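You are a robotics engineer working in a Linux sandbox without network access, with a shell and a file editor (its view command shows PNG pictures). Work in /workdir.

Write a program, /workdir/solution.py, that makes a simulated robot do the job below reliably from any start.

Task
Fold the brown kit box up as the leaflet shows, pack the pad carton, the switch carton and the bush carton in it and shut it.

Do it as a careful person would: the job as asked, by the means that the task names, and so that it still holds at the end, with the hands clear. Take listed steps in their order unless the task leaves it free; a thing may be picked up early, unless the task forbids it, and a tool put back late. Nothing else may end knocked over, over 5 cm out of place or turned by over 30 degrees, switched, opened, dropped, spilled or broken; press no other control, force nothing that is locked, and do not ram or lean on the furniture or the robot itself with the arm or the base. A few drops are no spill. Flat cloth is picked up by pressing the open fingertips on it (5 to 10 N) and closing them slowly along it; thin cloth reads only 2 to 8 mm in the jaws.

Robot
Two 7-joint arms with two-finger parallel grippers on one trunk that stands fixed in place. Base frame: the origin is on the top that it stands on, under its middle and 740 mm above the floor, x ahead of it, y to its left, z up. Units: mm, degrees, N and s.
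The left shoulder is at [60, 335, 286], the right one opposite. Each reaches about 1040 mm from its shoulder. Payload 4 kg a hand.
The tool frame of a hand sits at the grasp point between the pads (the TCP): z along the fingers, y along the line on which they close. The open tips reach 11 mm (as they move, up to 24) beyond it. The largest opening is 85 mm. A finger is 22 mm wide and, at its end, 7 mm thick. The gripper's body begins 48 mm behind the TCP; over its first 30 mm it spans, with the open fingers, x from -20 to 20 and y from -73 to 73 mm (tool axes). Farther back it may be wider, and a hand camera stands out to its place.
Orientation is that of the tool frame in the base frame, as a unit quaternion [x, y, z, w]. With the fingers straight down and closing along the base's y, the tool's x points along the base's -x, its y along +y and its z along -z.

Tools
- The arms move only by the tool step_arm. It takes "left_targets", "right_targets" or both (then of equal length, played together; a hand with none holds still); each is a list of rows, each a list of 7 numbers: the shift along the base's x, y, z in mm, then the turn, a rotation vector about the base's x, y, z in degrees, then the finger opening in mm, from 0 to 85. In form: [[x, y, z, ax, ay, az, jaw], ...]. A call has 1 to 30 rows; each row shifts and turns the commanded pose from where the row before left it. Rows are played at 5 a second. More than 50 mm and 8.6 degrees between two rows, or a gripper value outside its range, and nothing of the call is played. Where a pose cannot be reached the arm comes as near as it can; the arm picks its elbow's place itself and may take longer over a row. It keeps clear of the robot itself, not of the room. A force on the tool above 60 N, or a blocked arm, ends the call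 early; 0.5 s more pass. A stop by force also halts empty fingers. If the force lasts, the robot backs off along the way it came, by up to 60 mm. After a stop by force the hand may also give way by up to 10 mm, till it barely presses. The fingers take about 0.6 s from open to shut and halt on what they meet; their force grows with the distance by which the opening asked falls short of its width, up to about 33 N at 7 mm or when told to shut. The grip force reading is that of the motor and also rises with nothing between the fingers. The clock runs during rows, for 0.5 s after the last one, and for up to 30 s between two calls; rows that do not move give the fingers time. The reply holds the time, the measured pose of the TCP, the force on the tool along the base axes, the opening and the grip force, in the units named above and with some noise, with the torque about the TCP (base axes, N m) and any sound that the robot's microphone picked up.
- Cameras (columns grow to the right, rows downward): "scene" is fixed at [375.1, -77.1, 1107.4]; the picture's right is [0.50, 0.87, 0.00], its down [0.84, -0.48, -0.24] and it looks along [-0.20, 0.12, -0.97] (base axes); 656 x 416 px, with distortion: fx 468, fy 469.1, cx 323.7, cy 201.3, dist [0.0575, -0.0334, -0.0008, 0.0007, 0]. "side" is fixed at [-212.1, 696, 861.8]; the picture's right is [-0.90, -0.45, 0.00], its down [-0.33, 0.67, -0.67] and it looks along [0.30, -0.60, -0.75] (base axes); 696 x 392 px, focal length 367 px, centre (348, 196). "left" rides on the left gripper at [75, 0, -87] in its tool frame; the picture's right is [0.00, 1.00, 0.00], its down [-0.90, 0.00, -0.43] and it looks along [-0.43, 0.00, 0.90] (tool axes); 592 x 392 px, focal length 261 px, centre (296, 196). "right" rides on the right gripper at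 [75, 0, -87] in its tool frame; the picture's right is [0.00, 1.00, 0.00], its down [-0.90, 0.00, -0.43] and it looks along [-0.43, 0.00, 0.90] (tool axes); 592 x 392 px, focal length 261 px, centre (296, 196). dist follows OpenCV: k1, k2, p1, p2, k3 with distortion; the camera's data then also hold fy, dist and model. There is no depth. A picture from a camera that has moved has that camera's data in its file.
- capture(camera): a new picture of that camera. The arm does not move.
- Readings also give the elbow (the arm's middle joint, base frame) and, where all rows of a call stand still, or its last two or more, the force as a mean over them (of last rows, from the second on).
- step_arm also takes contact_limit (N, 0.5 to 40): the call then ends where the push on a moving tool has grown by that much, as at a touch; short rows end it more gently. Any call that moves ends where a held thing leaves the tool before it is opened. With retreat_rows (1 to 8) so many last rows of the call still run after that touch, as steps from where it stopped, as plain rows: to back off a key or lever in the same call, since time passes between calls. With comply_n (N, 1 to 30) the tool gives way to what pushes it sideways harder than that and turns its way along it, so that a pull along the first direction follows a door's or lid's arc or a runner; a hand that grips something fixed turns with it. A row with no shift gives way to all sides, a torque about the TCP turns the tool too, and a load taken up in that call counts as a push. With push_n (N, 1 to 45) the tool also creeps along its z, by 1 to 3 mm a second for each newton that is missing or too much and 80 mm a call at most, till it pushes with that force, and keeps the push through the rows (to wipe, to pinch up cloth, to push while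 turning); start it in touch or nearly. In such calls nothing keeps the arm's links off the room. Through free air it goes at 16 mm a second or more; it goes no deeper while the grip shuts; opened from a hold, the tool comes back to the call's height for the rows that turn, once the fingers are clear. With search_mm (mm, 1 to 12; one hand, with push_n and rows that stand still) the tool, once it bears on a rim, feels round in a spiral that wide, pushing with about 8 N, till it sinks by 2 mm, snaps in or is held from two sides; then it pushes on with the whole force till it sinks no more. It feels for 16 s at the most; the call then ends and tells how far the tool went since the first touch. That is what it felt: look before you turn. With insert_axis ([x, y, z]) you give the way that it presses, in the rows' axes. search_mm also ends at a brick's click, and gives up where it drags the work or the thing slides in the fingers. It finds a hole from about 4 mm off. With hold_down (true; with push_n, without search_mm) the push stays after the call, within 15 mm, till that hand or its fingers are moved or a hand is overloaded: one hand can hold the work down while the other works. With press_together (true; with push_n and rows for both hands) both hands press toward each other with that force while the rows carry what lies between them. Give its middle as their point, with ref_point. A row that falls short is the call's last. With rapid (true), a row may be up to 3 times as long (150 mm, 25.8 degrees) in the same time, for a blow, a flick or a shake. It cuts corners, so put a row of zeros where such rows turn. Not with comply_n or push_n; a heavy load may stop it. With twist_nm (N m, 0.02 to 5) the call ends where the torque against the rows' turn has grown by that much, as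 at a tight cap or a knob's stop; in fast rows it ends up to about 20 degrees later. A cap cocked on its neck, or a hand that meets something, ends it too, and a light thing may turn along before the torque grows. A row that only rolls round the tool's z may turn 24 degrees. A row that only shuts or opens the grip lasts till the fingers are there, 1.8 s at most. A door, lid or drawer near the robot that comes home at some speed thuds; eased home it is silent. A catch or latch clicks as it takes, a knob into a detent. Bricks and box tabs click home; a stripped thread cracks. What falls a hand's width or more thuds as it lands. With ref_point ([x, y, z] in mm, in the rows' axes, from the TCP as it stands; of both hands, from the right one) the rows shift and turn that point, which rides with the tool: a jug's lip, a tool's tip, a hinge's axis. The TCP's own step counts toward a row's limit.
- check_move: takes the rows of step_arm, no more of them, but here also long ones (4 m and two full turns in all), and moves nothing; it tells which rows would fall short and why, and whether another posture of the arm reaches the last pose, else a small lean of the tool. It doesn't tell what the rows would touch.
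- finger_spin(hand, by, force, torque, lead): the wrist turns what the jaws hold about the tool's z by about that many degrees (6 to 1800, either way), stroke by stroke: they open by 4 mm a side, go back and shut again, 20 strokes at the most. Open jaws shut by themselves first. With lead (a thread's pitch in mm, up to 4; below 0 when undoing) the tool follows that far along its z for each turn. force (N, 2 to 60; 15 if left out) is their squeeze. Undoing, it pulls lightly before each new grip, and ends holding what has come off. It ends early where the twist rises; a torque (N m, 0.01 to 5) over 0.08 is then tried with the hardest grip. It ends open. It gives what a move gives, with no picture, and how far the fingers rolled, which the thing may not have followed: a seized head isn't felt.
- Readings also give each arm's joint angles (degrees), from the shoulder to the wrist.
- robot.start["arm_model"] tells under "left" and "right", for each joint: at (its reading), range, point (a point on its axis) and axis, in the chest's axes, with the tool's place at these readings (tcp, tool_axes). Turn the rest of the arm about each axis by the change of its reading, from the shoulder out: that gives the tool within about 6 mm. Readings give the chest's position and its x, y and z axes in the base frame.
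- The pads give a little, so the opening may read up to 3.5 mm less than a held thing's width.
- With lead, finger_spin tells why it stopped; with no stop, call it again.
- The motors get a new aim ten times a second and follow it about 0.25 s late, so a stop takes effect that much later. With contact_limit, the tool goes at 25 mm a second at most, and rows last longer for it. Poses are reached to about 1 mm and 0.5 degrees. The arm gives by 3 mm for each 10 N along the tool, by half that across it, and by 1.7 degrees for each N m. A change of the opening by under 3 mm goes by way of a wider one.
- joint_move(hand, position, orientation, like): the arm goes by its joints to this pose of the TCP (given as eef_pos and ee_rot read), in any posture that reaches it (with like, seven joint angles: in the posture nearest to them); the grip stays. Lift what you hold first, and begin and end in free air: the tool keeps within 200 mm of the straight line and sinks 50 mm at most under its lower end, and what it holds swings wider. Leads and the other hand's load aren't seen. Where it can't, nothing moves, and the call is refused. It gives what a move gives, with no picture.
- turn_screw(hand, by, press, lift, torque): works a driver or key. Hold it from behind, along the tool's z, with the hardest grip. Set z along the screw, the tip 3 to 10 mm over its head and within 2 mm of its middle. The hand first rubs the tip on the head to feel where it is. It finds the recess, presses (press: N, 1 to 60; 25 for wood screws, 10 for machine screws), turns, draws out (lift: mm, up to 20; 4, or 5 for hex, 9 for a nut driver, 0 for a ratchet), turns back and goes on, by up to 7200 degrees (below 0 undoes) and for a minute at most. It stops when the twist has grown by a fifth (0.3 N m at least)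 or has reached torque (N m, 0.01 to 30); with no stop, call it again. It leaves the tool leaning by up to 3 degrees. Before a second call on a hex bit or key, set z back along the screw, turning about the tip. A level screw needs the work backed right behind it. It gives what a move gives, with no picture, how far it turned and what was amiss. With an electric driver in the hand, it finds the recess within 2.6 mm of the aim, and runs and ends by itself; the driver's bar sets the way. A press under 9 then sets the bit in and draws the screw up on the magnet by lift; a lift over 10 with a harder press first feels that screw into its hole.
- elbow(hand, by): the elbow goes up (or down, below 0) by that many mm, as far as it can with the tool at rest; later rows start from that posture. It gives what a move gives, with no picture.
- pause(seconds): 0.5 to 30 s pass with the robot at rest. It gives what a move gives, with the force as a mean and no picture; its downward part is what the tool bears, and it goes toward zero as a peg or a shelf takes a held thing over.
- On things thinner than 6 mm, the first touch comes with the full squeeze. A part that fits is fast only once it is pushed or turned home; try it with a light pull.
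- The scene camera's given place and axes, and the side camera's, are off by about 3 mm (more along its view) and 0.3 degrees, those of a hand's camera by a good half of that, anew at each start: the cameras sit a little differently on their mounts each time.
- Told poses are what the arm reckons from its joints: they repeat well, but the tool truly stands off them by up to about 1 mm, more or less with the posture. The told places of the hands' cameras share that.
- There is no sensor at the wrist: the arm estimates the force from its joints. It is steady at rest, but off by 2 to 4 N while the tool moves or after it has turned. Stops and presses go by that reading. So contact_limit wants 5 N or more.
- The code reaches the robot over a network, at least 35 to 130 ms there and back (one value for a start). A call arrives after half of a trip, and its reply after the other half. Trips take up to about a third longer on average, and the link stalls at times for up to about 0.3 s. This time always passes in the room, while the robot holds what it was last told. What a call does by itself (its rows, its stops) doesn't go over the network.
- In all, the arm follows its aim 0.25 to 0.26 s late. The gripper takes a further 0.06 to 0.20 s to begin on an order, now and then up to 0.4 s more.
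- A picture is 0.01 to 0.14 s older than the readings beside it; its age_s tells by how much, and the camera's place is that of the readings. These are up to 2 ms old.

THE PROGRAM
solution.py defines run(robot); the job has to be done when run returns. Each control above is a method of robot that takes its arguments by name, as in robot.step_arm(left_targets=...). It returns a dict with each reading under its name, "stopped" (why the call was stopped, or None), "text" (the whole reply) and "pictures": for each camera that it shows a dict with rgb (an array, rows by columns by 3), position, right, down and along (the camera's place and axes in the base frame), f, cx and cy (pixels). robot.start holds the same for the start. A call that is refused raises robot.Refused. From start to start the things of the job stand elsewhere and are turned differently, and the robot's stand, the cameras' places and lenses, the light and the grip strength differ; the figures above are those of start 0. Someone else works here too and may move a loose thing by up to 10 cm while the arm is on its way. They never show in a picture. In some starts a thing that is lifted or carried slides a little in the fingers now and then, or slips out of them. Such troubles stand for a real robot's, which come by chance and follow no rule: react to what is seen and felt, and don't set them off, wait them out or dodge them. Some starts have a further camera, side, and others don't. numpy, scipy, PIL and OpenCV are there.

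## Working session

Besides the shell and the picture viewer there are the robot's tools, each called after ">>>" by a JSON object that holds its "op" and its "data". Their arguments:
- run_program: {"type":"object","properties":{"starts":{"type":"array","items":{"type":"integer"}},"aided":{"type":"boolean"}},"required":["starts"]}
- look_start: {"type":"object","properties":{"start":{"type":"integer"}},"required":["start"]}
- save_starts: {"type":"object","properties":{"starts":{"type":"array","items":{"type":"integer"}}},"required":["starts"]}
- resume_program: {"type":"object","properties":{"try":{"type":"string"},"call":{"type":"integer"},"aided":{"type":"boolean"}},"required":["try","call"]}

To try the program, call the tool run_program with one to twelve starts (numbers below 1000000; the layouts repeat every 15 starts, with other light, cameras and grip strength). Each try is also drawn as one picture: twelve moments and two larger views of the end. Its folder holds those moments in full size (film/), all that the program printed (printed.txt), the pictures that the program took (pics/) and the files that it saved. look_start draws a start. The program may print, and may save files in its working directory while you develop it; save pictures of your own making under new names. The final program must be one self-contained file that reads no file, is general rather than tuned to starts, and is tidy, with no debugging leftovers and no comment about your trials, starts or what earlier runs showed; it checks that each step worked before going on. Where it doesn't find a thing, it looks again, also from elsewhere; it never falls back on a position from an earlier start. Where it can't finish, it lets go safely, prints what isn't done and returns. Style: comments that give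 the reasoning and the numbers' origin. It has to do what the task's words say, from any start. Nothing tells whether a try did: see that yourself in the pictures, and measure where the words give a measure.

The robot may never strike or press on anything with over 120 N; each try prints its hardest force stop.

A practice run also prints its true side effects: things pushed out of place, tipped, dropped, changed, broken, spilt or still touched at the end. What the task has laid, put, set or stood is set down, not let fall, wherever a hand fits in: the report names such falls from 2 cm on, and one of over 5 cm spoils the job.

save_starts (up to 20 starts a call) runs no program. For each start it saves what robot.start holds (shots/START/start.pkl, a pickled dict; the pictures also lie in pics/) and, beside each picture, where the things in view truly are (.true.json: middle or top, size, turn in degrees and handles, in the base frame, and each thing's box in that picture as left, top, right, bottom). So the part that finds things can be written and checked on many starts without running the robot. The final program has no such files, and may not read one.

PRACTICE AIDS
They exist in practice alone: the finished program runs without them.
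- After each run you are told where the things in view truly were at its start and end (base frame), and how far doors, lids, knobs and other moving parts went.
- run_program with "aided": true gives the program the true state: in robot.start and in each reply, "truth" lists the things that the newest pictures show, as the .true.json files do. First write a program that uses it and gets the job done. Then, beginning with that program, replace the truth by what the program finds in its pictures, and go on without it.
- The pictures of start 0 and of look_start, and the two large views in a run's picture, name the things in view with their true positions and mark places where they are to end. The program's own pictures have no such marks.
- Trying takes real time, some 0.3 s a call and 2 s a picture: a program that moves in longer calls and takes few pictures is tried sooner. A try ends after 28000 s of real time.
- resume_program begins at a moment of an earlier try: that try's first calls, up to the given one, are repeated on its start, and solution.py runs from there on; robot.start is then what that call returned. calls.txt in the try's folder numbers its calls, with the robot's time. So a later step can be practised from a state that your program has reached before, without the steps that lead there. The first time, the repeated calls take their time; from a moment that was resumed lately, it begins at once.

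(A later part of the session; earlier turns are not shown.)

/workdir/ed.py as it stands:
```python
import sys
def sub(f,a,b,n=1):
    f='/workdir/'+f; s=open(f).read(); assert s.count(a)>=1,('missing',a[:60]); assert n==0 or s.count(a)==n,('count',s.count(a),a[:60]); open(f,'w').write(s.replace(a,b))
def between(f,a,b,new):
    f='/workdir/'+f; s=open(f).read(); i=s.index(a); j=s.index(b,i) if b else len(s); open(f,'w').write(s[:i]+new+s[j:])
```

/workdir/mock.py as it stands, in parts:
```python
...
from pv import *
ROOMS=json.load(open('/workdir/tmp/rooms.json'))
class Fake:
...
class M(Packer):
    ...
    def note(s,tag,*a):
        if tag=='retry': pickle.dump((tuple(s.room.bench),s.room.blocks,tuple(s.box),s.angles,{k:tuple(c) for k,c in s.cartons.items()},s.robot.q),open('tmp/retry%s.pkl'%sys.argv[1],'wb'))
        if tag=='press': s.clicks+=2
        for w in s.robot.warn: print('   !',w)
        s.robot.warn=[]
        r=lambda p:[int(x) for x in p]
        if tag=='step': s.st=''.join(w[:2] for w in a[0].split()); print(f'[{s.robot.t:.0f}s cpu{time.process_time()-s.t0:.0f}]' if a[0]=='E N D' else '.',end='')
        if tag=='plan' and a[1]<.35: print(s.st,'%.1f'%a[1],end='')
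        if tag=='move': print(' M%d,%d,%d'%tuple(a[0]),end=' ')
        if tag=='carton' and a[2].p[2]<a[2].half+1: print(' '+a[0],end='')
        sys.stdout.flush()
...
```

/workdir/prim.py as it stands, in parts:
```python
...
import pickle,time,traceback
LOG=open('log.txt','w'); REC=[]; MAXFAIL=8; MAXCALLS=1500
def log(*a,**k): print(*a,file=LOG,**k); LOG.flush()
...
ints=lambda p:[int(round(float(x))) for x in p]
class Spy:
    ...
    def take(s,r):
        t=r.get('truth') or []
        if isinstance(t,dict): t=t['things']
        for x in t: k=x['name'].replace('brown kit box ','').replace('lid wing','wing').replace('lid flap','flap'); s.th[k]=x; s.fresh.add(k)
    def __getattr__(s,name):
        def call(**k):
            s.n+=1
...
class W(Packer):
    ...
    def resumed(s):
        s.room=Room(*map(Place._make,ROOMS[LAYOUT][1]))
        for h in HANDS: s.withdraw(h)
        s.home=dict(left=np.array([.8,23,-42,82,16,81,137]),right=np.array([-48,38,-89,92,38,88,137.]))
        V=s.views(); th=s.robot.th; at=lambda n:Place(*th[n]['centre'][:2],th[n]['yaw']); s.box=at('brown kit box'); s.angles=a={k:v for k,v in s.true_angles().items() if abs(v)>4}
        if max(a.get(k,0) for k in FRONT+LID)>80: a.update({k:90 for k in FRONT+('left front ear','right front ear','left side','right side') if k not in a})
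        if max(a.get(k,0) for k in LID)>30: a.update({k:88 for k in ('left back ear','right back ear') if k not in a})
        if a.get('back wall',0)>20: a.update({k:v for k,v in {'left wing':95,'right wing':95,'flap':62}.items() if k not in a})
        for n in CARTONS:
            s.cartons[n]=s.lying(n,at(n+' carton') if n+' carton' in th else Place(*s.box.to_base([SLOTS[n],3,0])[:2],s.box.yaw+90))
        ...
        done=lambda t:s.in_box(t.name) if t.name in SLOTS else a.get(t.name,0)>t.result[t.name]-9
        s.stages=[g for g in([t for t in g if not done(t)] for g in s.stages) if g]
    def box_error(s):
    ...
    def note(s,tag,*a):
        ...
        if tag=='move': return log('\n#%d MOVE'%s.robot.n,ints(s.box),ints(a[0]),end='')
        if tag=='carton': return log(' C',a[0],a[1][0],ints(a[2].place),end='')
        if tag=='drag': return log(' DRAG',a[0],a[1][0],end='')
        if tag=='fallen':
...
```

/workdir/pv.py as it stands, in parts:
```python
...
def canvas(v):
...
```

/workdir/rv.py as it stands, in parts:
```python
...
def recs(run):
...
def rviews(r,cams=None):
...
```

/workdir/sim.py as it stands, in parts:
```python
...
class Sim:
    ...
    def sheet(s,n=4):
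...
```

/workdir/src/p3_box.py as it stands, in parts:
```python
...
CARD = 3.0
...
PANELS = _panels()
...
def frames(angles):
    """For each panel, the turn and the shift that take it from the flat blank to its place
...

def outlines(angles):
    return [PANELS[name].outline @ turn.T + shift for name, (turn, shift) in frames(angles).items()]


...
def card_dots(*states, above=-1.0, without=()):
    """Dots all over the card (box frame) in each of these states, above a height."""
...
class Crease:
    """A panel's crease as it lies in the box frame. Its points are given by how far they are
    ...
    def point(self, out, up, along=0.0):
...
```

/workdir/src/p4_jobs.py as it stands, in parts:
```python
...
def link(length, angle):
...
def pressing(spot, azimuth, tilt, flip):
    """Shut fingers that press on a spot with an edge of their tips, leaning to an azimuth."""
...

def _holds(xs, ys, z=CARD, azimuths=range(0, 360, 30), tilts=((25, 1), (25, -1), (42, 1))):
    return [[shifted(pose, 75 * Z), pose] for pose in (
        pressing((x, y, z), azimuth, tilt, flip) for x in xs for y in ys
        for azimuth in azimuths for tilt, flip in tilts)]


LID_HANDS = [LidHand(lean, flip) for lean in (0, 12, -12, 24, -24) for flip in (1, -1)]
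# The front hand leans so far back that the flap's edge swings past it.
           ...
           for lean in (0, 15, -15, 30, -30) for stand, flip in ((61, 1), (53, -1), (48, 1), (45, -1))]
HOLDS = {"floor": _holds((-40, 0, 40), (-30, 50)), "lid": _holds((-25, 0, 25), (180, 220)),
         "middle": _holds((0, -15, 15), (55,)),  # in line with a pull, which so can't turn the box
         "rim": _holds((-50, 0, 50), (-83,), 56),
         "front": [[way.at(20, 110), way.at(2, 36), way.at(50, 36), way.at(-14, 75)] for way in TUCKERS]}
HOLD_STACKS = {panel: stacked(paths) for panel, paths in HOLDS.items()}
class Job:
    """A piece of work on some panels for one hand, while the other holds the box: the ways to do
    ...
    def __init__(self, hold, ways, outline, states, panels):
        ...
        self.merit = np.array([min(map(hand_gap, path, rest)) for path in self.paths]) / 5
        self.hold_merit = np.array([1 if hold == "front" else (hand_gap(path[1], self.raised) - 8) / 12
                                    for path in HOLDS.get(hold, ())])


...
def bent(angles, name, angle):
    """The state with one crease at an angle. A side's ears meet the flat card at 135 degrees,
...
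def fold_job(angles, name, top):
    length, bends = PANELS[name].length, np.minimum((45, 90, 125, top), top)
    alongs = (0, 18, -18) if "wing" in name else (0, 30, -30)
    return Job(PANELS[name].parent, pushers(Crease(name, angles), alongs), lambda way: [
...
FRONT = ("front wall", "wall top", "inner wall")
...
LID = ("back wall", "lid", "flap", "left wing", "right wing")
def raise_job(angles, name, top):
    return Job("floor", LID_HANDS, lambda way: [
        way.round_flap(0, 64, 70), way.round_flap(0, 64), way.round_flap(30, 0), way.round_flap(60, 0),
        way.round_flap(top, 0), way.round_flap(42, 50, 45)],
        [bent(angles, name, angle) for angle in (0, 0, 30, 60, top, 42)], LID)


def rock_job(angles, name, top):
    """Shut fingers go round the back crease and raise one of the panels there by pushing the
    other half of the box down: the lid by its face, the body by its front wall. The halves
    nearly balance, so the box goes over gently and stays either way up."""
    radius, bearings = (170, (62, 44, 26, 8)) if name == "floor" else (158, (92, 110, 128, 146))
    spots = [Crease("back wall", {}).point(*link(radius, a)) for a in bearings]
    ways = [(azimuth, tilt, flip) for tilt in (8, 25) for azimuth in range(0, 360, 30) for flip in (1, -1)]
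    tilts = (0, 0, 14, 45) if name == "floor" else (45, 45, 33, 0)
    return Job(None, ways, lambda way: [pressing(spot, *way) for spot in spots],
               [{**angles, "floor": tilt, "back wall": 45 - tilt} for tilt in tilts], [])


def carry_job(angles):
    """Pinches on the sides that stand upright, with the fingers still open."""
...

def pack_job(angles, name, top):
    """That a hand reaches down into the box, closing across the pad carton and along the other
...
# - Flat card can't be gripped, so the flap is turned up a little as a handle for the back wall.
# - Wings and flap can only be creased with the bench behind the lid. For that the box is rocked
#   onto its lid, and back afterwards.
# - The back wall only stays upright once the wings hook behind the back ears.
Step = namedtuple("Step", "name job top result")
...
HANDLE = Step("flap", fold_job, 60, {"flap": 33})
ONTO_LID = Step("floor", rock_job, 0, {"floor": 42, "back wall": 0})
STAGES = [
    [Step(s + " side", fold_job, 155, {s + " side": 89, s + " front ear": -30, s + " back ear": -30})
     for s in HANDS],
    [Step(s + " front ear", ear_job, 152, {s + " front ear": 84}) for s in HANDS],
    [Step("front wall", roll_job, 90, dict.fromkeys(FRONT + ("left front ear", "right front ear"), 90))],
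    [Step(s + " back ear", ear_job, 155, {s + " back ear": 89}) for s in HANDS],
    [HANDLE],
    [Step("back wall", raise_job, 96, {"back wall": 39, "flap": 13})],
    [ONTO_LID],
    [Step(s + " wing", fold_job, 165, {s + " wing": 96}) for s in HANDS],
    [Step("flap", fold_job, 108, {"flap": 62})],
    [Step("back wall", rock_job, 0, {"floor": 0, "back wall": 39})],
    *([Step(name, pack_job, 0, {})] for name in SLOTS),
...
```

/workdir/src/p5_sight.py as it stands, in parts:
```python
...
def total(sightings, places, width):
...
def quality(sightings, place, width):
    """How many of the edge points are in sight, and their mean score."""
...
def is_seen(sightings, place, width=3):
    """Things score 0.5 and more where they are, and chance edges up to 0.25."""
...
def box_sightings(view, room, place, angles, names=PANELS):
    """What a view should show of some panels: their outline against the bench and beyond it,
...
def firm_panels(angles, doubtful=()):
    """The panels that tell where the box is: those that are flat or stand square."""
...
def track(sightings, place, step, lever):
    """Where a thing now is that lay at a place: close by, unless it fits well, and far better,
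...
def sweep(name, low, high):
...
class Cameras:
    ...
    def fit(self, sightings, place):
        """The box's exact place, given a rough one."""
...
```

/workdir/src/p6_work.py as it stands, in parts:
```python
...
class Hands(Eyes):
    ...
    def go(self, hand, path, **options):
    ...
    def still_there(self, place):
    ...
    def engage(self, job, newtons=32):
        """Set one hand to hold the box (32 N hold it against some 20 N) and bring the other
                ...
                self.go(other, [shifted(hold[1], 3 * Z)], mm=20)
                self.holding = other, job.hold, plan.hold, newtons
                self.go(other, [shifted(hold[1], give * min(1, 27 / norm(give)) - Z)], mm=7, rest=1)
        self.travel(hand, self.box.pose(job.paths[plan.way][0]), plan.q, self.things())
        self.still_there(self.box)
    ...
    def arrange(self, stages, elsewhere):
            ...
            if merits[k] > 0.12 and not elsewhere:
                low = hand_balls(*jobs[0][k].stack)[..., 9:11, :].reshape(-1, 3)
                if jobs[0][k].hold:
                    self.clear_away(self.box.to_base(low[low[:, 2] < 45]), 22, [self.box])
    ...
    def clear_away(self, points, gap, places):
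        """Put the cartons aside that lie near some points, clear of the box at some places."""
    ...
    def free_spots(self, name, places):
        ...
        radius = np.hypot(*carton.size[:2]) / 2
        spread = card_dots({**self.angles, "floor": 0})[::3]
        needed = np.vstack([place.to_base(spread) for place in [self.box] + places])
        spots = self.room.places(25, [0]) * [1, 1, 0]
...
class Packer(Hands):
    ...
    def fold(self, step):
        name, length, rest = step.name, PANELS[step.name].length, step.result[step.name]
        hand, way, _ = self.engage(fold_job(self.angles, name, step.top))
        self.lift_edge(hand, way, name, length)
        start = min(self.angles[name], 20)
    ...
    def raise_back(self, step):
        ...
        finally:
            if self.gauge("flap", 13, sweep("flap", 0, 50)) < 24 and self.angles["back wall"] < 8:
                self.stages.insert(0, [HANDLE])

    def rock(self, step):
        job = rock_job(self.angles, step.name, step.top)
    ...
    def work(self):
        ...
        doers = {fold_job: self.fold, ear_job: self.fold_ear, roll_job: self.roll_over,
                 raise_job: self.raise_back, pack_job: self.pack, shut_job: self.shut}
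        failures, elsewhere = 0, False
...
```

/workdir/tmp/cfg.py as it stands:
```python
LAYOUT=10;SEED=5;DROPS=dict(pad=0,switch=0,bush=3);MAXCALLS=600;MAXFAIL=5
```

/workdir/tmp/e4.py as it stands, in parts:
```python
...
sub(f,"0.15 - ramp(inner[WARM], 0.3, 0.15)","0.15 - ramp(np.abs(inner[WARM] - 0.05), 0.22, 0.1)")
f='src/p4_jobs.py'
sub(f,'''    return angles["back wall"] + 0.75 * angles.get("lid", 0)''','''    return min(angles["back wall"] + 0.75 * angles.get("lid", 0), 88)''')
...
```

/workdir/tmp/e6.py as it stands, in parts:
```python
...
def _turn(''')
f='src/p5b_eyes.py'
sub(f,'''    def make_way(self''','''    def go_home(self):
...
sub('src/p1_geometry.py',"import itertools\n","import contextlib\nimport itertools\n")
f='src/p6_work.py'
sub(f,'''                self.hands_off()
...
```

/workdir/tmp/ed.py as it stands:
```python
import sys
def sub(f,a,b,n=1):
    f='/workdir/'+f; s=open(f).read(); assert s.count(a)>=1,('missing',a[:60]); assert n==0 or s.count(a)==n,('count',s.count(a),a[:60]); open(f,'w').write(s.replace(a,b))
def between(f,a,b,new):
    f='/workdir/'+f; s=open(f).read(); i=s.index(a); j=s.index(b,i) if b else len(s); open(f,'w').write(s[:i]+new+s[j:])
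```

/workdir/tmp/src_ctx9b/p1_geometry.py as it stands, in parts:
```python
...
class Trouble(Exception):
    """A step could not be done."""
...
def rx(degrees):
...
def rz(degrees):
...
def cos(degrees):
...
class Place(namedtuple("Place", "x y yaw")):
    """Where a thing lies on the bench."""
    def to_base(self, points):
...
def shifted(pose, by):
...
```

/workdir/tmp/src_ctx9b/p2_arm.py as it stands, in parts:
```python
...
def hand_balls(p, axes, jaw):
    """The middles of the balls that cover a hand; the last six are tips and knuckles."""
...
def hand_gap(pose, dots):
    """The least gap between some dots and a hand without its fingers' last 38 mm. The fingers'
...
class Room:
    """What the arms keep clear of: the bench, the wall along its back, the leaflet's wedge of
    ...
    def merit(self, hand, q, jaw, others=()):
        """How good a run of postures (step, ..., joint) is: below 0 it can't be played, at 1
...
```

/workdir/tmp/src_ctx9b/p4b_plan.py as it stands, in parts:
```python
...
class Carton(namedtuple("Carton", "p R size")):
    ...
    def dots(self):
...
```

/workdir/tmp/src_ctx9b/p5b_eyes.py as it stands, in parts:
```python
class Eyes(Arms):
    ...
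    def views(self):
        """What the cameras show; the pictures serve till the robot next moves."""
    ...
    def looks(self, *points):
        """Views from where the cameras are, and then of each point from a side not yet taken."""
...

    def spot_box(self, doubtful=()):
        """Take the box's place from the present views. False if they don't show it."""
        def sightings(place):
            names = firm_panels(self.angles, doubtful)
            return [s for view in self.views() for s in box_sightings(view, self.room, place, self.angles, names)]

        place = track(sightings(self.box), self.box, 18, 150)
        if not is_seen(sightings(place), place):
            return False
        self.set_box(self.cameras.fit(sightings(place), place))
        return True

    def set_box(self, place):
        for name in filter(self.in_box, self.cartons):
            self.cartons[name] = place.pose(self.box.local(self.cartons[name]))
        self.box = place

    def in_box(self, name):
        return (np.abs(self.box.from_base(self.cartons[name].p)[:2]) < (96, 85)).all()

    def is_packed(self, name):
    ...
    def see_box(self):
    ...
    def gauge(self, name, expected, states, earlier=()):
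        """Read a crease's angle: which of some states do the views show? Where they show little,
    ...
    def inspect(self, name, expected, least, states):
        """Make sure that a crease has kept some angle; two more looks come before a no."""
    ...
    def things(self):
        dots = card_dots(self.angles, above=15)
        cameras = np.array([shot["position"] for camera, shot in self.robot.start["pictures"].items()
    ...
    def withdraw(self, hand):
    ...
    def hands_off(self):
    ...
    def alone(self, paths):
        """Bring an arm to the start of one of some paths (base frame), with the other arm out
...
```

```bash
cd /workdir && pkill -f mock.py; cat > tmp/e1.py <<'EOF'
import sys; sys.path.insert(0,'/workdir')
from ed import *
sub('prim.py',"""        s.stages=[g for g in([t for t in g if not done(t)] for g in s.stages) if g]""","""        s.stages=s.stages[SKIP:] if SKIP else [g for g in([t for t in g if not done(t)] for g in s.stages) if g]""")
sub('prim.py',"MAXCALLS=1500","MAXCALLS=1500; SKIP=0")
sub('prim.py',"""s.th[k]=x; s.fresh.add(k)""","""s.th[k]=x; s.fresh.add(k)
        for x in t:
            if x['name']=='brown kit box' and x['tilt']>3: x['centre']=list(x['centre']-rz(x['yaw'])@Y*(86.9*(1-cos(x['tilt']))))""")
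sub('prim.py',"""        if max(a.get(k,0) for k in FRONT+LID)>80""","""        if th['brown kit box']['tilt']>20: a.update({'floor':th['brown kit box']['tilt'],'back wall':0})
        if max(a.get(k,0) for k in FRONT+LID)>80""")
EOF
python3 tmp/e1.py; cat > tmp/t.py <<'EOF'
import sys; sys.path.insert(0,'/workdir')
from pv import *
a={}
for st in STAGES:
    for s in st:
        j=s.job(a,s.name,s.top); c=carry_job(a)
        print(s.name,s.job.__name__,len(j.ways),(j.merit>.7).sum(),(j.hold_merit>.7).sum(),c and (c.merit>.7).sum(), j.merit.round(1) if s.job is raise_job else '')
        a.update(s.result)
EOF
./py tmp/t.py | tail -11; echo "LAYOUT=1;SKIP=4;MAXCALLS=420;MAXFAIL=1" > tmp/cfg.py; ./build prim.py e.py tmp/cfg.py
```

```text
flap fold_job 30 30 191 60 
back wall raise_job 10 10 0 60 [40.5 40.5 36.8 36.8 36.8 36.8 30.9 30.9 30.9 30.9]
floor rock_job 48 20 0 60 
left wing fold_job 30 30 126 60 
right wing fold_job 30 30 96 56 
flap fold_job 30 30 94 52 
back wall rock_job 48 48 0 52 
pad pack_job 6 6 0 56 
switch pack_job 6 6 0 56 
bush pack_job 6 6 0 56 
lid shut_job 10 10 20 56 
```

```bash
cd /workdir && sed -i 's/j.merit.round(1) if/np.sort(j.hold_merit)[::-12].round(2) if/' tmp/t.py && ./py tmp/t.py | grep -A1 raise_job
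```

```text
back wall raise_job 10 10 0 60 [ 0.57 -0.25 -0.3  -0.5  -0.69 -0.82 -1.29 -1.46 -1.7  -1.86 -2.45 -2.54
 -2.64 -2.77 -3.   -3.23 -3.37 -3.53]
```

>>> {"op": "resume_program", "data": {"try": "046_start46", "call": 243, "aided": true}}

```text
start 46: the program ran to its end; ended at 487 s after 79 calls; force stops 0; side effects: kit box is still touched; picture: runs/049_start46/film.png
truly, at the start (base frame, mm): brown kit box middle [284.0, 333.0, 2.0], turned 122.0 degrees; pad carton middle [409.0, 574.0, 10.0], turned 24.0 degrees; brown kit box inside top [283.0, 332.0, 3.0], turned 122.0 degrees; switch carton middle [563.0, 561.0, 13.0], turned 6.0 degrees; bush carton middle [322.0, 637.0, 10.0], turned -12.0 degrees; leaflet middle [483.0, 116.0, 133.0], turned -148.0 degrees; brown kit box right front ear middle [315.0, 497.0, 2.0], turned to -0.0 degrees (shut 90.0, open 0.0); brown kit box inner wall middle [431.0, 424.0, 2.0], turned to -0.0 degrees (shut 90.0, open 0.0); brown kit box wall top middle [406.0, 408.0, 2.0], turned to -0.0 degrees (shut 90.0, open 0.0); brown kit box front wall middle [381.0, 393.0, 2.0], turned to -0.0 degrees (shut 90.0, open 0.0); brown kit box left back ear middle [254.0, 169.0, 2.0], turned to 0.0 degrees (shut 90.0, open 0.0); brown kit box left side middle [349.0, 228.0, 2.0], turned to 0.0 degrees (shut 90.0, open 0.0); brown kit box left lid wing middle [153.0, 119.0, 2.0], turned to 0.0 degrees (shut 90.0, open 0.0); brown kit box right side middle [220.0, 438.0, 2.0], turned to 0.0 degrees (shut 90.0, open 0.0); brown kit box left front ear middle [445.0, 288.0, 2.0], turned to -0.0 degrees (shut 90.0, open 0.0); brown kit box back wall middle [188.0, 273.0, 2.0], turned to -0.0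 degrees (shut 90.0, open 0.0)
truly, at the end (base frame, mm): brown kit box middle [285.0, 369.0, 2.0], turned 41.0 degrees; pad carton middle [409.0, 574.0, 10.0], turned 24.0 degrees; brown kit box inside top [284.0, 370.0, 3.0], turned 41.0 degrees; switch carton middle [563.0, 561.0, 13.0], turned 6.0 degrees; bush carton middle [322.0, 637.0, 10.0], turned -12.0 degrees; brown kit box inner wall middle [337.0, 309.0, 29.0], turned to 89.9 degrees (shut 90.0, open 0.0); brown kit box front wall middle [342.0, 303.0, 28.0], turned to 89.5 degrees (shut 90.0, open 0.0); brown kit box wall top middle [340.0, 306.0, 55.0], turned to 89.3 degrees (shut 90.0, open 0.0); brown kit box lid flap middle [109.0, 570.0, 155.0], turned to 16.5 degrees (shut 90.0, open 0.0); brown kit box right side middle [358.0, 432.0, 28.0], turned to 89.2 degrees (shut 90.0, open 0.0); brown kit box left side middle [212.0, 305.0, 28.0], turned to 89.6 degrees (shut 90.0, open 0.0); brown kit box right back ear middle [280.0, 477.0, 28.0], turned to 87.8 degrees (shut 90.0, open 0.0); brown kit box left back ear middle [178.0, 388.0, 28.0], turned to 86.4 degrees (shut 90.0, open 0.0); brown kit box back wall middle [214.0, 450.0, 18.0], turned to 39.0 degrees (shut 90.0, open 0.0); brown kit box lid middle [159.0, 513.0, 86.0], turned to -0.1 degrees (shut 90.0, open 0.0); brown kit box left lid wing middle [72.0, 441.0, 88.0], turned to 0.2 degrees (shut 90.0, open 0.0)
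truly, parts that move: brown kit box right front ear turns from 90 (shut) to 0 (open) degrees: -0 at the start, -66.9 to 144.8 on the way, 89.6 at the end; brown kit box inner wall turns from 90 (shut) to 0 (open) degrees: -0 at the start, -0 to 125 on the way, 89.9 at the end; brown kit box wall top turns from 90 (shut) to 0 (open) degrees: -0 at the start, -0 to 90.9 on the way, 89.3 at the end; brown kit box front wall turns from 90 (shut) to 0 (open) degrees: -0 at the start, -0.1 to 90.6 on the way, 89.5 at the end; brown kit box left back ear turns from 90 (shut) to 0 (open) degrees: 0 at the start, -68.2 to 149.6 on the way, 86.4 at the end; brown kit box left side turns from 90 (shut) to 0 (open) degrees: 0 at the start, 0 to 157.9 on the way, 89.6 at the end; brown kit box left lid wing turns from 90 (shut) to 0 (open) degrees: 0 at the start, 0 to 0.2 on the way, 0.2 at the end; brown kit box right side turns from 90 (shut) to 0 (open) degrees: 0 at the start, 0 to 157.4 on the way, 89.2 at the end
```

```bash
cd /workdir; ./lg 1
```

```text
== 049_start46
 -> inwa=90 frwa=90 wato=89 lefrea=90 rifrea=90 ribaea=88 lesi=90 risi=89 lebaea=86
#14 t395 fl [282,369,41] l6 h101 0.7 -> fl=22 g24 | top F[-4,6,4] -> fl=59 -> fl=32 g36
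#50 t445 bawa [284,370,40] l2 h99 1.0 | pinch 3 F[-2,-3,0] -> fl=59 | top F[0,3,-5] -> ribaea=90 bawa=90 lebaea=90 li=7 fl=-1 -> ribaea=88 bawa=39 lebaea=86 li=-0 fl=16 g38 g22
#79 t486 fl [285,369,41] 
FAILED Traceback (most recent call last):
  File "solution.py",line 2595,in harness
    try: d.survey(); d.work(); d.go_home(); log('\nDONE t%.0f'%d.reply['time_s'])
                     ~~~~~~^^
  File "solution.py",line 2444,in work
    doers[step.job](step)
    ~~~~~^^^^^^^^^^
KeyError: <function rock_job at 0x7feef7aae5c0>
```

```bash
cd /workdir && cat > tmp/e1.py <<'EOF'
import sys; sys.path.insert(0,'/workdir')
from ed import *
sub('src/p6_work.py',"raise_job: self.raise_back, pack_job","raise_job: self.raise_back, rock_job: self.rock, pack_job")
sub('src/p4_jobs.py',"[bent(angles, name, angle) for angle in (0, 0, 30, 60, top, 42)], LID)","[bent(angles, name, angle) for angle in (0, 0, 30, 60, top - 2, 42)], LID)")
EOF
python3 tmp/e1.py; cat > tmp/t2.py <<'EOF'
import sys; sys.path.insert(0,'/workdir')
from pv import *
import pv
a={}
for st in STAGES[:5]:
    for s in st: a.update(s.result)
j=raise_job(a,'back wall',96)
for y in (-40,-30,-15,0,15):
    print(y,[int(sum((hand_gap(p[1],j.raised)-8)/12>.7 for p in pv._holds((x,),(y,),tilts=[t]))) for x in (0,20,40) for t in ((25,1),(25,-1),(42,1),(15,1),(15,-1))])
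EOF
./py tmp/t2.py; echo "LAYOUT=1;SKIP=6;MAXCALLS=420;MAXFAIL=1" > tmp/cfg.py; ./build prim.py e.py tmp/cfg.py; tail -1 runs/049_start46/calls.txt
```

```text
-40 [0, 0, 0, 1, 1, 0, 0, 0, 1, 1, 0, 0, 0, 0, 0]
-30 [0, 0, 0, 1, 1, 0, 0, 0, 1, 1, 0, 0, 0, 0, 0]
-15 [1, 1, 0, 2, 3, 1, 1, 0, 2, 3, 0, 0, 0, 2, 2]
0 [3, 0, 0, 0, 5, 2, 0, 0, 0, 5, 1, 0, 0, 0, 1]
15 [0, 0, 0, 0, 3, 0, 0, 0, 0, 3, 0, 0, 0, 0, 0]
322 486.9 s capture
```

```bash
cd /workdir && cat > tmp/e1.py <<'EOF'
import sys; sys.path.insert(0,'/workdir')
from ed import *
sub('src/p4_jobs.py','''         "rim":''','''         "steep": _holds((-25, 0, 25), (-18, 0), tilts=((25, 1), (14, 1), (14, -1))),  # clear of the upright lid
         "rim":''')
sub('src/p4_jobs.py','''    return Job("floor", LID_HANDS''','''    return Job("steep", LID_HANDS''')
sub('src/p4_jobs.py','z=CARD, azimuths=range(0, 360, 30), tilts','z=CARD, tilts')
sub('src/p4_jobs.py','for azimuth in azimuths for tilt','for azimuth in range(0, 360, 30) for tilt')
EOF
python3 tmp/e1.py; ./py tmp/t.py | grep -A1 raise_job; ./build prim.py e.py tmp/cfg.py
```

```text
back wall raise_job 10 10 41 60 [ 2.08  0.89  0.75  0.71  0.64  0.41  0.36  0.18 -0.1  -0.38 -0.48 -1.13
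 -2.18 -2.3  -2.54 -2.59 -2.78 -3.6 ]
```

>>> {"op": "resume_program", "data": {"try": "049_start46", "call": 322, "aided": true}}

```text
start 46: the program ran to its end; ended at 511 s after 28 calls; force stops 0; side effects: none; picture: runs/050_start46/film.png
truly, at the start (base frame, mm): brown kit box middle [284.0, 333.0, 2.0], turned 122.0 degrees; pad carton middle [409.0, 574.0, 10.0], turned 24.0 degrees; brown kit box inside top [283.0, 332.0, 3.0], turned 122.0 degrees; switch carton middle [563.0, 561.0, 13.0], turned 6.0 degrees; bush carton middle [322.0, 637.0, 10.0], turned -12.0 degrees; leaflet middle [483.0, 116.0, 133.0], turned -148.0 degrees; brown kit box right front ear middle [315.0, 497.0, 2.0], turned to -0.0 degrees (shut 90.0, open 0.0); brown kit box inner wall middle [431.0, 424.0, 2.0], turned to -0.0 degrees (shut 90.0, open 0.0); brown kit box wall top middle [406.0, 408.0, 2.0], turned to -0.0 degrees (shut 90.0, open 0.0); brown kit box front wall middle [381.0, 393.0, 2.0], turned to -0.0 degrees (shut 90.0, open 0.0); brown kit box left back ear middle [254.0, 169.0, 2.0], turned to 0.0 degrees (shut 90.0, open 0.0); brown kit box left side middle [349.0, 228.0, 2.0], turned to 0.0 degrees (shut 90.0, open 0.0); brown kit box left lid wing middle [153.0, 119.0, 2.0], turned to 0.0 degrees (shut 90.0, open 0.0); brown kit box right side middle [220.0, 438.0, 2.0], turned to 0.0 degrees (shut 90.0, open 0.0); brown kit box left front ear middle [445.0, 288.0, 2.0], turned to -0.0 degrees (shut 90.0, open 0.0); brown kit box back wall middle [188.0, 273.0, 2.0], turned to -0.0 degrees (shut 90.0, open 0.0)
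truly, at the end (base frame, mm): brown kit box middle [276.0, 377.0, 47.0], turned 41.0 degrees; pad carton middle [409.0, 574.0, 10.0], turned 24.0 degrees; brown kit box inside top [274.0, 379.0, 47.0], turned 41.0 degrees; switch carton middle [563.0, 561.0, 13.0], turned 6.0 degrees; bush carton middle [322.0, 637.0, 10.0], turned -12.0 degrees; brown kit box lid middle [139.0, 534.0, 2.0], turned to -1.1 degrees (shut 90.0, open 0.0); brown kit box lid flap middle [72.0, 612.0, 7.0], turned to 16.4 degrees (shut 90.0, open 0.0); brown kit box left lid wing middle [52.0, 463.0, 2.0], turned to 0.2 degrees (shut 90.0, open 0.0); brown kit box right lid wing middle [222.0, 611.0, 2.0], turned to 0.2 degrees (shut 90.0, open 0.0); brown kit box back wall middle [210.0, 453.0, 2.0], turned to 32.3 degrees (shut 90.0, open 0.0); brown kit box left back ear middle [168.0, 398.0, 25.0], turned to 85.8 degrees (shut 90.0, open 0.0); brown kit box right back ear middle [270.0, 486.0, 25.0], turned to 87.1 degrees (shut 90.0, open 0.0); brown kit box left side middle [194.0, 324.0, 70.0], turned to 89.6 degrees (shut 90.0, open 0.0); brown kit box right side middle [340.0, 451.0, 70.0], turned to 89.2 degrees (shut 90.0, open 0.0); brown kit box wall top middle [304.0, 344.0, 136.0], turned to 89.3 degrees (shut 90.0, open 0.0); brown kit box front wall middle [315.0, 332.0, 115.0], turned to 89.5 degrees (shut 90.0, open 0.0)
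truly, parts that move: brown kit box right front ear turns from 90 (shut) to 0 (open) degrees: -0 at the start, -0 to -0 on the way, -0 at the end; brown kit box inner wall turns from 90 (shut) to 0 (open) degrees: -0 at the start, -0 to 90 on the way, 90 at the end; brown kit box wall top turns from 90 (shut) to 0 (open) degrees: -0 at the start, -0 to 89.4 on the way, 89.3 at the end; brown kit box front wall turns from 90 (shut) to 0 (open) degrees: -0 at the start, -0 to 89.5 on the way, 89.5 at the end; brown kit box left back ear turns from 90 (shut) to 0 (open) degrees: 0 at the start, 0 to 90 on the way, 85.8 at the end; brown kit box left side turns from 90 (shut) to 0 (open) degrees: 0 at the start, 0 to 89.7 on the way, 89.6 at the end; brown kit box left lid wing turns from 90 (shut) to 0 (open) degrees: 0 at the start, 0 to 0.2 on the way, 0.2 at the end; brown kit box right side turns from 90 (shut) to 0 (open) degrees: 0 at the start, 0 to 89.3 on the way, 89.2 at the end
```

```bash
cd /workdir; ./lg 1
```

```text
== 050_start46
 -> inwa=90 frwa=90 wato=89 fl=16 risi=89 lesi=90 ribaea=88 lebaea=86 bawa=38
#14 t491 fl [285,367,41] 
FAILED  old=s.box; ok=super().spot_box(doubtful)
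                  ~~~~~~~~~~~~~~~~^^^^^^^^^^
  File "solution.py",line 1749,in spot_box
    place = track(sightings(self.box),self.box,18,150)
                  ~~~~~~~~~^^^^^^^^^^
  File "solution.py",line 1747,in sightings
    return [s for view in self.views() for s in box_sightings(view,self.room,place,self.angles,names)]
                                                ~~~~~~~~~~~~~^^^^^^^^^^^^^^^^^^^^^^^^^^^^^^^^^^^^^^^^^^^^
  File "solution.py",line 1441,in box_sightings
    points,out,face,free = (np.concatenate(column) for column in zip(*(
    ^^^^^^^^^^^^^^^^^^^^^^^
ValueError: not enough values to unpack (expected 4,got 0)
```

```bash
cd /workdir && cat > tmp/t2.py <<'EOF'
import sys; sys.path.insert(0,'/workdir')
from pv import *
a={}
for st in STAGES[:6]:
    for s in st: a.update(s.result)
def com(a):
    M=0;C=0
    for n,(t,s) in frames(a).items():
        m=cv2.moments(PANELS[n].outline[:,:2].astype(np.float32)); M+=m['m00']; C=C+m['m00']*(t@[m['m10']/m['m00'],m['m01']/m['m00'],1.5]+s)
    return (C/M)[1]-86.9
for fl in (16,62): print([(f,round(com({**a,'floor':f,'back wall':0,'flap':fl}),1)) for f in (20,24,28,31,35,39)])
EOF
./py tmp/t2.py
```

```text
[(20, np.float64(-3.7)), (24, np.float64(-1.4)), (28, np.float64(1.2)), (31, np.float64(3.2)), (35, np.float64(6.2)), (39, np.float64(9.4))]
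[(20, np.float64(-4.2)), (24, np.float64(-1.9)), (28, np.float64(0.6)), (31, np.float64(2.7)), (35, np.float64(5.7)), (39, np.float64(8.9))]
```

```bash
cd /workdir && cat > tmp/e1.py <<'EOF'
import sys; sys.path.insert(0,'/workdir')
from ed import *
f='src/p3_box.py'
sub(f,'''def outlines(angles):''','''def rocked(angles, onto_lid):
    """The state with the box lying on its lid, or on its floor. The raised body's weight opens
    the crease between them by a fifth."""
    bend = angles.get("back wall", 0) + angles.get("floor", 0) / 0.8
    return {**angles, "floor": 0.8 * bend * onto_lid, "back wall": bend * (not onto_lid)}


def outlines(angles):''')
f='src/p4_jobs.py'
between(f,'def _holds','LID_HANDS =','''def _holds(xs, ys, z=CARD, tilts=((25, 1), (25, -1), (42, 1)), approach=lambda y: 75 * Z):
    return [[shifted(pose, approach(y)), pose] for x in xs for y in ys for azimuth in range(0, 360, 30)
            for tilt, flip in tilts for pose in [pressing((x, y, z), azimuth, tilt, flip)]]


''')
sub(f,'''HOLDS = {"floor": _holds((-40, 0, 40), (-30, 50)), "lid": _holds((-25, 0, 25), (180, 220)),
''','''HOLDS = {"floor": _holds((-40, 0, 40), (-30, 50)),
         # along the chord on which a spot of the raised lid comes down
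         "lid": _holds((-25, 0, 25), (180, 220), approach=lambda y: (0.67 * (y - 87) + 32) * rx(20) @ Z),
''')
sub(f,'''        self.hold_merit = np.array([1 if hold == "front" else (hand_gap(path[1], self.raised) - 8) / 12
                                    for path in HOLDS.get(hold, ())])''','''        before = card_dots(rocked(states[0], False), above=8)
        self.hold_merit = np.array([
            1 if hold == "front" else min(hand_gap(path[0], before) - 20, hand_gap(path[1], self.raised) - 8) / 12
            for path in HOLDS.get(hold, ())])''')
sub(f,'''    alongs = (0, 18, -18) if "wing"''','''    angles = rocked(angles, PANELS[name].parent == "lid")
    alongs = (0, 18, -18) if "wing"''')
between(f,'def rock_job','def carry_job','''def rock_job(angles, name, top):
    """Shut fingers go round the back crease and take the raised front wall along. The box's
    halves nearly balance, so it goes over gently."""
    spots = [Crease(name, angles).point(*link(158, a)) for a in (88, 68, 48, 28)]
    ways = [(azimuth, tilt, flip) for tilt in (8, 25, 40) for azimuth in range(0, 360, 30) for flip in (1, -1)]
    return Job(None, ways, lambda way: [pressing(spot, *way) for spot in spots],
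               [rocked(angles, onto_lid) for onto_lid in (True, True, False, False)], [])


''')
sub(f,'''# - Wings and flap can only be creased with the bench behind the lid. For that the box is rocked
#   onto its lid, and back afterwards.''','''# - Wings and flap can only be creased with the bench behind the lid. The hand that presses the
#   lid down rocks the box onto it; afterwards it is rocked back.''')
sub(f,'    [ONTO_LID],\n','')
sub(f,'''ONTO_LID = Step("floor", rock_job, 0, {"floor": 42, "back wall": 0})\n''','')
sub(f,'''[Step("back wall", rock_job, 0,''','''[Step("floor", rock_job, 0,''')
sub(f,'"flap": 13}','"flap": 16}')
f='src/p6_work.py'
sub(f,'self.gauge("flap", 13,','self.gauge("flap", 16,')
between(f,'    def rock(self','    def pack','''    def rock_back(self, step):
        self.hands_off()
        self.see_box()
        if self.angles["floor"]:
            job = rock_job(self.angles, step.name, step.top)
            self.clear_away(self.box.to_base(job.card[job.card[:, 2] < 30]), 8, [self.box])
            place, paths = self.box, [path for path, merit in zip(job.paths, job.merit) if merit > 1]
            hand, k = self.alone([list(map(place.pose, path)) for path in paths])
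            self.still_there(place)
            self.go(hand, paths[k], mm=10, rest=3)
            self.withdraw(hand)
            if not any(self.spot_box() and not self.angles["floor"] for _ in self.looks(self.box.to_base(87 * Y))):
                raise Trouble("the box still lies on its lid")
        self.inspect("back wall", self.angles["back wall"], 20, sweep("back wall", 10, 70))

''')
sub(f,'''                self.holding = other, job.hold, plan.hold, newtons
''','''                self.holding = other, job.hold, plan.hold, newtons
                self.angles = rocked(self.angles, job.hold == "lid")
''')
sub(f,'rock_job: self.rock,','rock_job: self.rock_back,')
sub(f,'''raise_job: self.raise_back, rock_job: self.rock_back, pack_job: self.pack, shut_job: self.shut}''','''raise_job: self.raise_back, rock_job: self.rock_back, pack_job: self.pack, shut_job: self.shut}''')
sub(f,'''                low = hand_balls(*jobs[0][k].stack)[..., 9:11, :].reshape(-1, 3)
''','''                low = np.vstack([*hand_balls(*jobs[0][k].stack)[..., 9:11, :].reshape(-1, 3),
                                 *jobs[0][k].card[:len(jobs[0][k].card) * (jobs[0][k].hold == "lid")]])
''') if 0 else None
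sub(f,'''spread = card_dots({**self.angles, "floor": 0})[::3]''','''spread = card_dots({**self.angles, "floor": 0, "back wall": self.angles.get("back wall", 0) * (
            self.angles.get("flap", 0) > 50)})[::3]''')
f='src/p5b_eyes.py'
between(f,'    def spot_box','    def set_box','''    def spot_box(self, doubtful=()):
        """Take the box's place from the present views. False if they don't show it."""
        def sightings(place, angles, names):
            return [s for view in self.views() for s in box_sightings(view, self.room, place, angles, names)]

        def likeness(angles):
            whole = sightings(self.box, angles, PANELS)
            return total(whole, np.array([track(whole, self.box, 18, 150)]), 6)[0]

        if self.angles.get("floor") and not self.holding:  # it may have rocked back by itself
            self.note("way", likeness(self.angles), likeness(rocked(self.angles, False)))  # dev
            self.angles = rocked(self.angles, likeness(self.angles) + 15 > likeness(rocked(self.angles, False)))
        firm = self.angles, firm_panels(self.angles, doubtful)
        place = track(sightings(self.box, *firm), self.box, 18, 150)
        if not is_seen(sightings(place, *firm), place):
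            return False
        self.set_box(self.cameras.fit(sightings(place, *firm), place))
        return True

''')
sub(f,'dots = card_dots(self.angles, above=15)','dots = card_dots(self.angles, rocked(self.angles, bool(self.holding) and self.holding[1] == "lid"), above=15)')
sub('prim.py',"""        if tag=='drag':""","""        if tag=='way': return log(' way',*ints(a),end='')
        if tag=='drag':""")
EOF
python3 tmp/e1.py; ./py tmp/t.py | tail -10 | head -7;  echo "LAYOUT=1;SKIP=6;MAXCALLS=420;MAXFAIL=2" > tmp/cfg.py; ./build prim.py e.py tmp/cfg.py; timeout 500 ./mm 1 7 | cut -c1-300
```

```text
back wall raise_job 10 10 41 60 [ 2.08  0.89  0.75  0.71  0.64  0.41  0.36  0.18 -0.1  -0.38 -0.48 -1.13
 -2.18 -2.3  -2.54 -2.59 -2.78 -3.6 ]
left wing fold_job 30 30 68 60 
right wing fold_job 30 30 53 58 
flap fold_job 30 30 58 56 
floor rock_job 72 72 0 56 
pad pack_job 6 6 0 56 
1 L1 .lesi 0.3 M426,436,129  pad switch..... M327,351,399  bush.......Traceback (most recent call last):
  File "/workdir/mock.py", line 64, in <module>
    try: m.work(); m.note('step','E N D'); print(m.robot.calls,'calls',__import__('resource').getrusage(0).ru_maxrss//1000,'MB')
         ~~~~~~^^
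  File "/workdir/src/p6_work.py", line 533, in work
    doers[step.job](step)
    ~~~~~~~~~~~~~~~^^^^^^
  File "/workdir/src/p6_work.py", line 446, in rock_back
    if not any(self.spot_box() and not self.angles["floor"] for _ in self.looks(self.box.to_base(87 * Y))):
           ~~~^^^^^^^^^^^^^^^^^^^^^^^^^^^^^^^^^^^^^^^^^^^^^^^^^^^^^^^^^^^^^^^^^^^^^^^^^^^^^^^^^^^^^^^^^^^^
  File "/workdir/src/p6_work.py", line 446, in <genexpr>
    if not any(self.spot_box() and not self.angles["floor"] for _ in self.looks(self.box.to_base(87 * Y))):
                                                                     ~~~~~~~~~~^^^^^^^^^^^^^^^^^^^^^^^^^^
  File "/workdir/src/p5b_eyes.py", line 43, in looks
    and (unit(taken - point) @ unit(pose.p + pose.R @ HAND_BALLS[6, :3] - point)).max() < cos(33)]
              ~~~~~~^~~~~~~
ValueError: operands could not be broadcast together with shapes (0,) (3,) 
7 L7 ...... M322,356,400 .... switch...Traceback (most recent call last):
  File "/workdir/mock.py", line 64, in <module>
    try: m.work(); m.note('step','E N D'); print(m.robot.calls,'calls',__import__('resource').getrusage(0).ru_maxrss//1000,'MB')
         ~~~~~~^^
  File "/workdir/src/p6_work.py", line 533, in work
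    doers[step.job](step)
    ~~~~~~~~~~~~~~~^^^^^^
  File "/workdir/src/p6_work.py", line 446, in rock_back
    if not any(self.spot_box() and not self.angles["floor"] for _ in self.looks(self.box.to_base(87 * Y))):
           ~~~^^^^^^^^^^^^^^^^^^^^^^^^^^^^^^^^^^^^^^^^^^^^^^^^^^^^^^^^^^^^^^^^^^^^^^^^^^^^^^^^^^^^^^^^^^^^
  File "/workdir/src/p6_work.py", line 446, in <genexpr>
    if not any(self.spot_box() and not self.angles["floor"] for _ in self.looks(self.box.to_base(87 * Y))):
                                                                     ~~~~~~~~~~^^^^^^^^^^^^^^^^^^^^^^^^^^
  File "/workdir/src/p5b_eyes.py", line 43, in looks
    and (unit(taken - point) @ unit(pose.p + pose.R @ HAND_BALLS[6, :3] - point)).max() < cos(33)]
              ~~~~~~^~~~~~~
ValueError: operands could not be broadcast together with shapes (0,) (3,) 
```

```bash
cd /workdir && cat > tmp/e1.py <<'EOF'
import sys; sys.path.insert(0,'/workdir')
from ed import *
f='src/p6_work.py'
between(f,'        spread = card_dots(','        needed =','''        spread = card_dots(rocked(self.angles, False), rocked(self.angles, self.angles.get("flap", 0) < 50))[::3]
''')
sub(f,'''        hand, way, _ = self.engage(fold_job(self.angles, name, step.top))
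''','''        job = fold_job(self.angles, name, step.top)
        if self.angles.get("back wall"):  # the lid is going to come down
            self.clear_away(self.box.to_base(job.card), 8, [self.box])
        hand, way, _ = self.engage(job)
''')
sub(f,'''            self.go(hand, paths[k], mm=10, rest=3)
''','''            self.go(hand, paths[k], mm=10, rest=3)
            self.note("rocked", hand)  # dev
''')
sub('mock.py',"        if tag=='press':","        if tag=='rocked': s.angles=rocked(s.angles,False)\n        if tag=='press':")
EOF
python3 tmp/e1.py; ./build prim.py e.py tmp/cfg.py; cat tmp/cfg.py; timeout 500 ./mm 1 7 | cut -c1-300
```

```text
LAYOUT=1;SKIP=6;MAXCALLS=420;MAXFAIL=2
1 L1 .lesi 0.3 M426,436,129  pad switch..... M327,351,399  bush.......... M298,393,375 .[669s cpu74]339 calls 233 MB
7 L7 ...... M322,356,400 .... switch...... M294,378,386 .[615s cpu43]309 calls 233 MB
```

>>> {"op": "resume_program", "data": {"try": "049_start46", "call": 322, "aided": true}}

```text
start 46: the program ran to its end; ended at 573 s after 75 calls; force stops 0; side effects: none; picture: runs/051_start46/film.png
truly, at the start (base frame, mm): brown kit box middle [284.0, 333.0, 2.0], turned 122.0 degrees; pad carton middle [409.0, 574.0, 10.0], turned 24.0 degrees; brown kit box inside top [283.0, 332.0, 3.0], turned 122.0 degrees; switch carton middle [563.0, 561.0, 13.0], turned 6.0 degrees; bush carton middle [322.0, 637.0, 10.0], turned -12.0 degrees; leaflet middle [483.0, 116.0, 133.0], turned -148.0 degrees; brown kit box right front ear middle [315.0, 497.0, 2.0], turned to -0.0 degrees (shut 90.0, open 0.0); brown kit box inner wall middle [431.0, 424.0, 2.0], turned to -0.0 degrees (shut 90.0, open 0.0); brown kit box wall top middle [406.0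, 408.0, 2.0], turned to -0.0 degrees (shut 90.0, open 0.0); brown kit box front wall middle [381.0, 393.0, 2.0], turned to -0.0 degrees (shut 90.0, open 0.0); brown kit box left back ear middle [254.0, 169.0, 2.0], turned to 0.0 degrees (shut 90.0, open 0.0); brown kit box left side middle [349.0, 228.0, 2.0], turned to 0.0 degrees (shut 90.0, open 0.0); brown kit box left lid wing middle [153.0, 119.0, 2.0], turned to 0.0 degrees (shut 90.0, open 0.0); brown kit box right side middle [220.0, 438.0, 2.0], turned to 0.0 degrees (shut 90.0, open 0.0); brown kit box left front ear middle [445.0, 288.0, 2.0], turned to -0.0 degrees (shut 90.0, open 0.0); brown kit box back wall middle [188.0, 273.0, 2.0], turned to -0.0 degrees (shut 90.0, open 0.0)
truly, at the end (base frame, mm): brown kit box middle [276.0, 375.0, 46.0], turned 41.0 degrees; pad carton middle [409.0, 574.0, 10.0], turned 24.0 degrees; brown kit box inside top [275.0, 377.0, 47.0], turned 41.0 degrees; switch carton middle [563.0, 561.0, 13.0], turned 6.0 degrees; bush carton middle [322.0, 637.0, 10.0], turned -12.0 degrees; brown kit box left front ear middle [263.0, 288.0, 112.0], turned to 89.6 degrees (shut 90.0, open 0.0); brown kit box wall top middle [305.0, 342.0, 135.0], turned to 89.3 degrees (shut 90.0, open 0.0); brown kit box front wall middle [316.0, 330.0, 114.0], turned to 89.5 degrees (shut 90.0, open 0.0); brown kit box left side middle [194.0, 323.0, 69.0], turned to 89.6 degrees (shut 90.0, open 0.0); brown kit box inner wall middle [311.0, 334.0, 111.0], turned to 90.0 degrees (shut 90.0, open 0.0); brown kit box right side middle [340.0, 449.0, 69.0], turned to 89.2 degrees (shut 90.0, open 0.0); brown kit box right back ear middle [271.0, 485.0, 26.0], turned to 87.1 degrees (shut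 90.0, open 0.0); brown kit box right front ear middle [365.0, 376.0, 113.0], turned to 89.6 degrees (shut 90.0, open 0.0); brown kit box left back ear middle [168.0, 397.0, 25.0], turned to 85.7 degrees (shut 90.0, open 0.0); brown kit box back wall middle [210.0, 452.0, 2.0], turned to 31.5 degrees (shut 90.0, open 0.0); brown kit box lid middle [139.0, 533.0, 2.0], turned to -0.5 degrees (shut 90.0, open 0.0)
truly, parts that move: brown kit box right front ear turns from 90 (shut) to 0 (open) degrees: -0 at the start, -0 to 89.6 on the way, 89.6 at the end; brown kit box inner wall turns from 90 (shut) to 0 (open) degrees: -0 at the start, -0 to 90 on the way, 90 at the end; brown kit box wall top turns from 90 (shut) to 0 (open) degrees: -0 at the start, -0 to 89.3 on the way, 89.3 at the end; brown kit box front wall turns from 90 (shut) to 0 (open) degrees: -0 at the start, -0 to 89.5 on the way, 89.5 at the end; brown kit box left back ear turns from 90 (shut) to 0 (open) degrees: 0 at the start, 0 to 86.4 on the way, 85.7 at the end; brown kit box left side turns from 90 (shut) to 0 (open) degrees: 0 at the start, 0 to 89.6 on the way, 89.6 at the end; brown kit box left lid wing turns from 90 (shut) to 0 (open) degrees: 0 at the start, 0 to 0.2 on the way, 0.2 at the end; brown kit box right side turns from 90 (shut) to 0 (open) degrees: 0 at the start, 0 to 89.2 on the way, 89.2 at the end
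Trying again, as the box isn't where it was.
Trying again, as the box can't be seen.
Trying again, as the box can't be seen.
```

```bash
cd /workdir; ./lg 1
```

```text
== 051_start46
 -> inwa=90 frwa=90 wato=89 fl=16 risi=89 lesi=90 ribaea=88 lebaea=86 bawa=38
#14 t490 lewi [285,367,41] l21 h96 0.6 UNSEEN#30 -> bawa=32 TILT 32
#30 RETRY the box isn't where it was way 625 119 UNSEEN#35 TILT 31 LOOK#44 way 784 237 UNSEEN#44 -> lefrea=90 rifrea=90 TILT 31 LOOK#51 way 952 197 UNSEEN#51 TILT 31 LOOK#57 way 599 78 UNSEEN#57 TILT 31
#57 RETRY the box can't be seen way 599 78 UNSEEN#57 TILT 31 LOOK#63 way 736 225 UNSEEN#63 TILT 31 LOOK#69 way 829 161 UNSEEN#69 TILT 31 LOOK#75 way 1108 217 UNSEEN#75 TILT 31
#75 RETRY the box can't be seen
FAILED enough
```

```bash
cd /workdir && cat > tmp/t2.py <<'EOF'
import sys; sys.path.insert(0,'/workdir')
from rv import *
room=Room(Place(310.0, 185.0, -134.9),Place(435.0, 195.0, -146.9))
ims=[]
for r in recs('051_start46'):
    if r['kind']!='box' or r['n'] not in (30,44): continue
    V=rviews(r); box=Place(*r['box']); names=firm_panels(r['angles']); print(r['n'],names,{k:round(v) for k,v in r['angles'].items()})
    for k,v in V.items():
        S=box_sightings(v,room,box,r['angles'],names); print(k,[quality([s],box,3) for s in S])
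        im=canvas(v); [dots(im,v,box.to_base(s.points),c) for s,c in zip(S,((0,0,255),(0,255,0),(255,0,0))) if len(s.points)]; ims.append(cv2.resize(im,None,fx=.6,fy=.6,interpolation=cv2.INTER_AREA))
sheet(ims,4,'/workdir/tmp/a.jpg')
EOF
./py tmp/t2.py 2>&1 | sed 's/np.float[0-9]*//g' | cut -c1-330
```

```text
30 ['back wall', 'lid', 'left wing', 'right wing'] {'inner wall': 90, 'front wall': 90, 'wall top': 89, 'flap': 16, 'right side': 89, 'left side': 90, 'right back ear': 88, 'left back ear': 86, 'back wall': 0, 'left front ear': 90, 'right front ear': 90, 'left wing': 95, 'right wing': 95, 'floor': 30}
scene [(48, (0.06628059520153329)), (66, (0.27172405277418543)), (39, (0.10997929252110995))]
side [(54, (0.13604272446698612)), (49, (0.09539720053043292)), (38, (0.05220281773884045))]
left [(48, (0.2674447326086617)), (33, (0.07019578180078304)), (3, (0.026229292154312134))]
right [(33, (0.6277586105985172)), (13, (0.5199849880658663)), (2, (0.0))]
44 ['back wall', 'lid', 'left wing', 'right wing'] {'inner wall': 90, 'front wall': 90, 'wall top': 89, 'flap': 16, 'right side': 89, 'left side': 90, 'right back ear': 88, 'left back ear': 86, 'back wall': 0, 'left front ear': 90, 'right front ear': 90, 'left wing': 95, 'right wing': 95, 'floor': 30}
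scene [(51, (0.07207214540126276)), (40, (0.3771750359039288)), (8, (0.10837412299588323))]
side [(56, (0.09765448713941234)), (49, (0.09528548678155152)), (39, (0.016778737736436036))]
left [(20, (0.17996124140918254)), (28, (0.44329035987279247)), (1, (0.0))]
right [(22, (0.08062087338079106)), (0, 0.0), (2, (0.0))]
```

```bash
cd /workdir && python3 - <<'EOF'
import sys; sys.path.insert(0,'/workdir')
from ed import *
sub('prim.py',"if a.get('back wall',0)>20:","if a.get('back wall',0)>20 and SKIP!=6:")
EOF
./build prim.py e.py tmp/cfg.py
```

```text
(no output)
```

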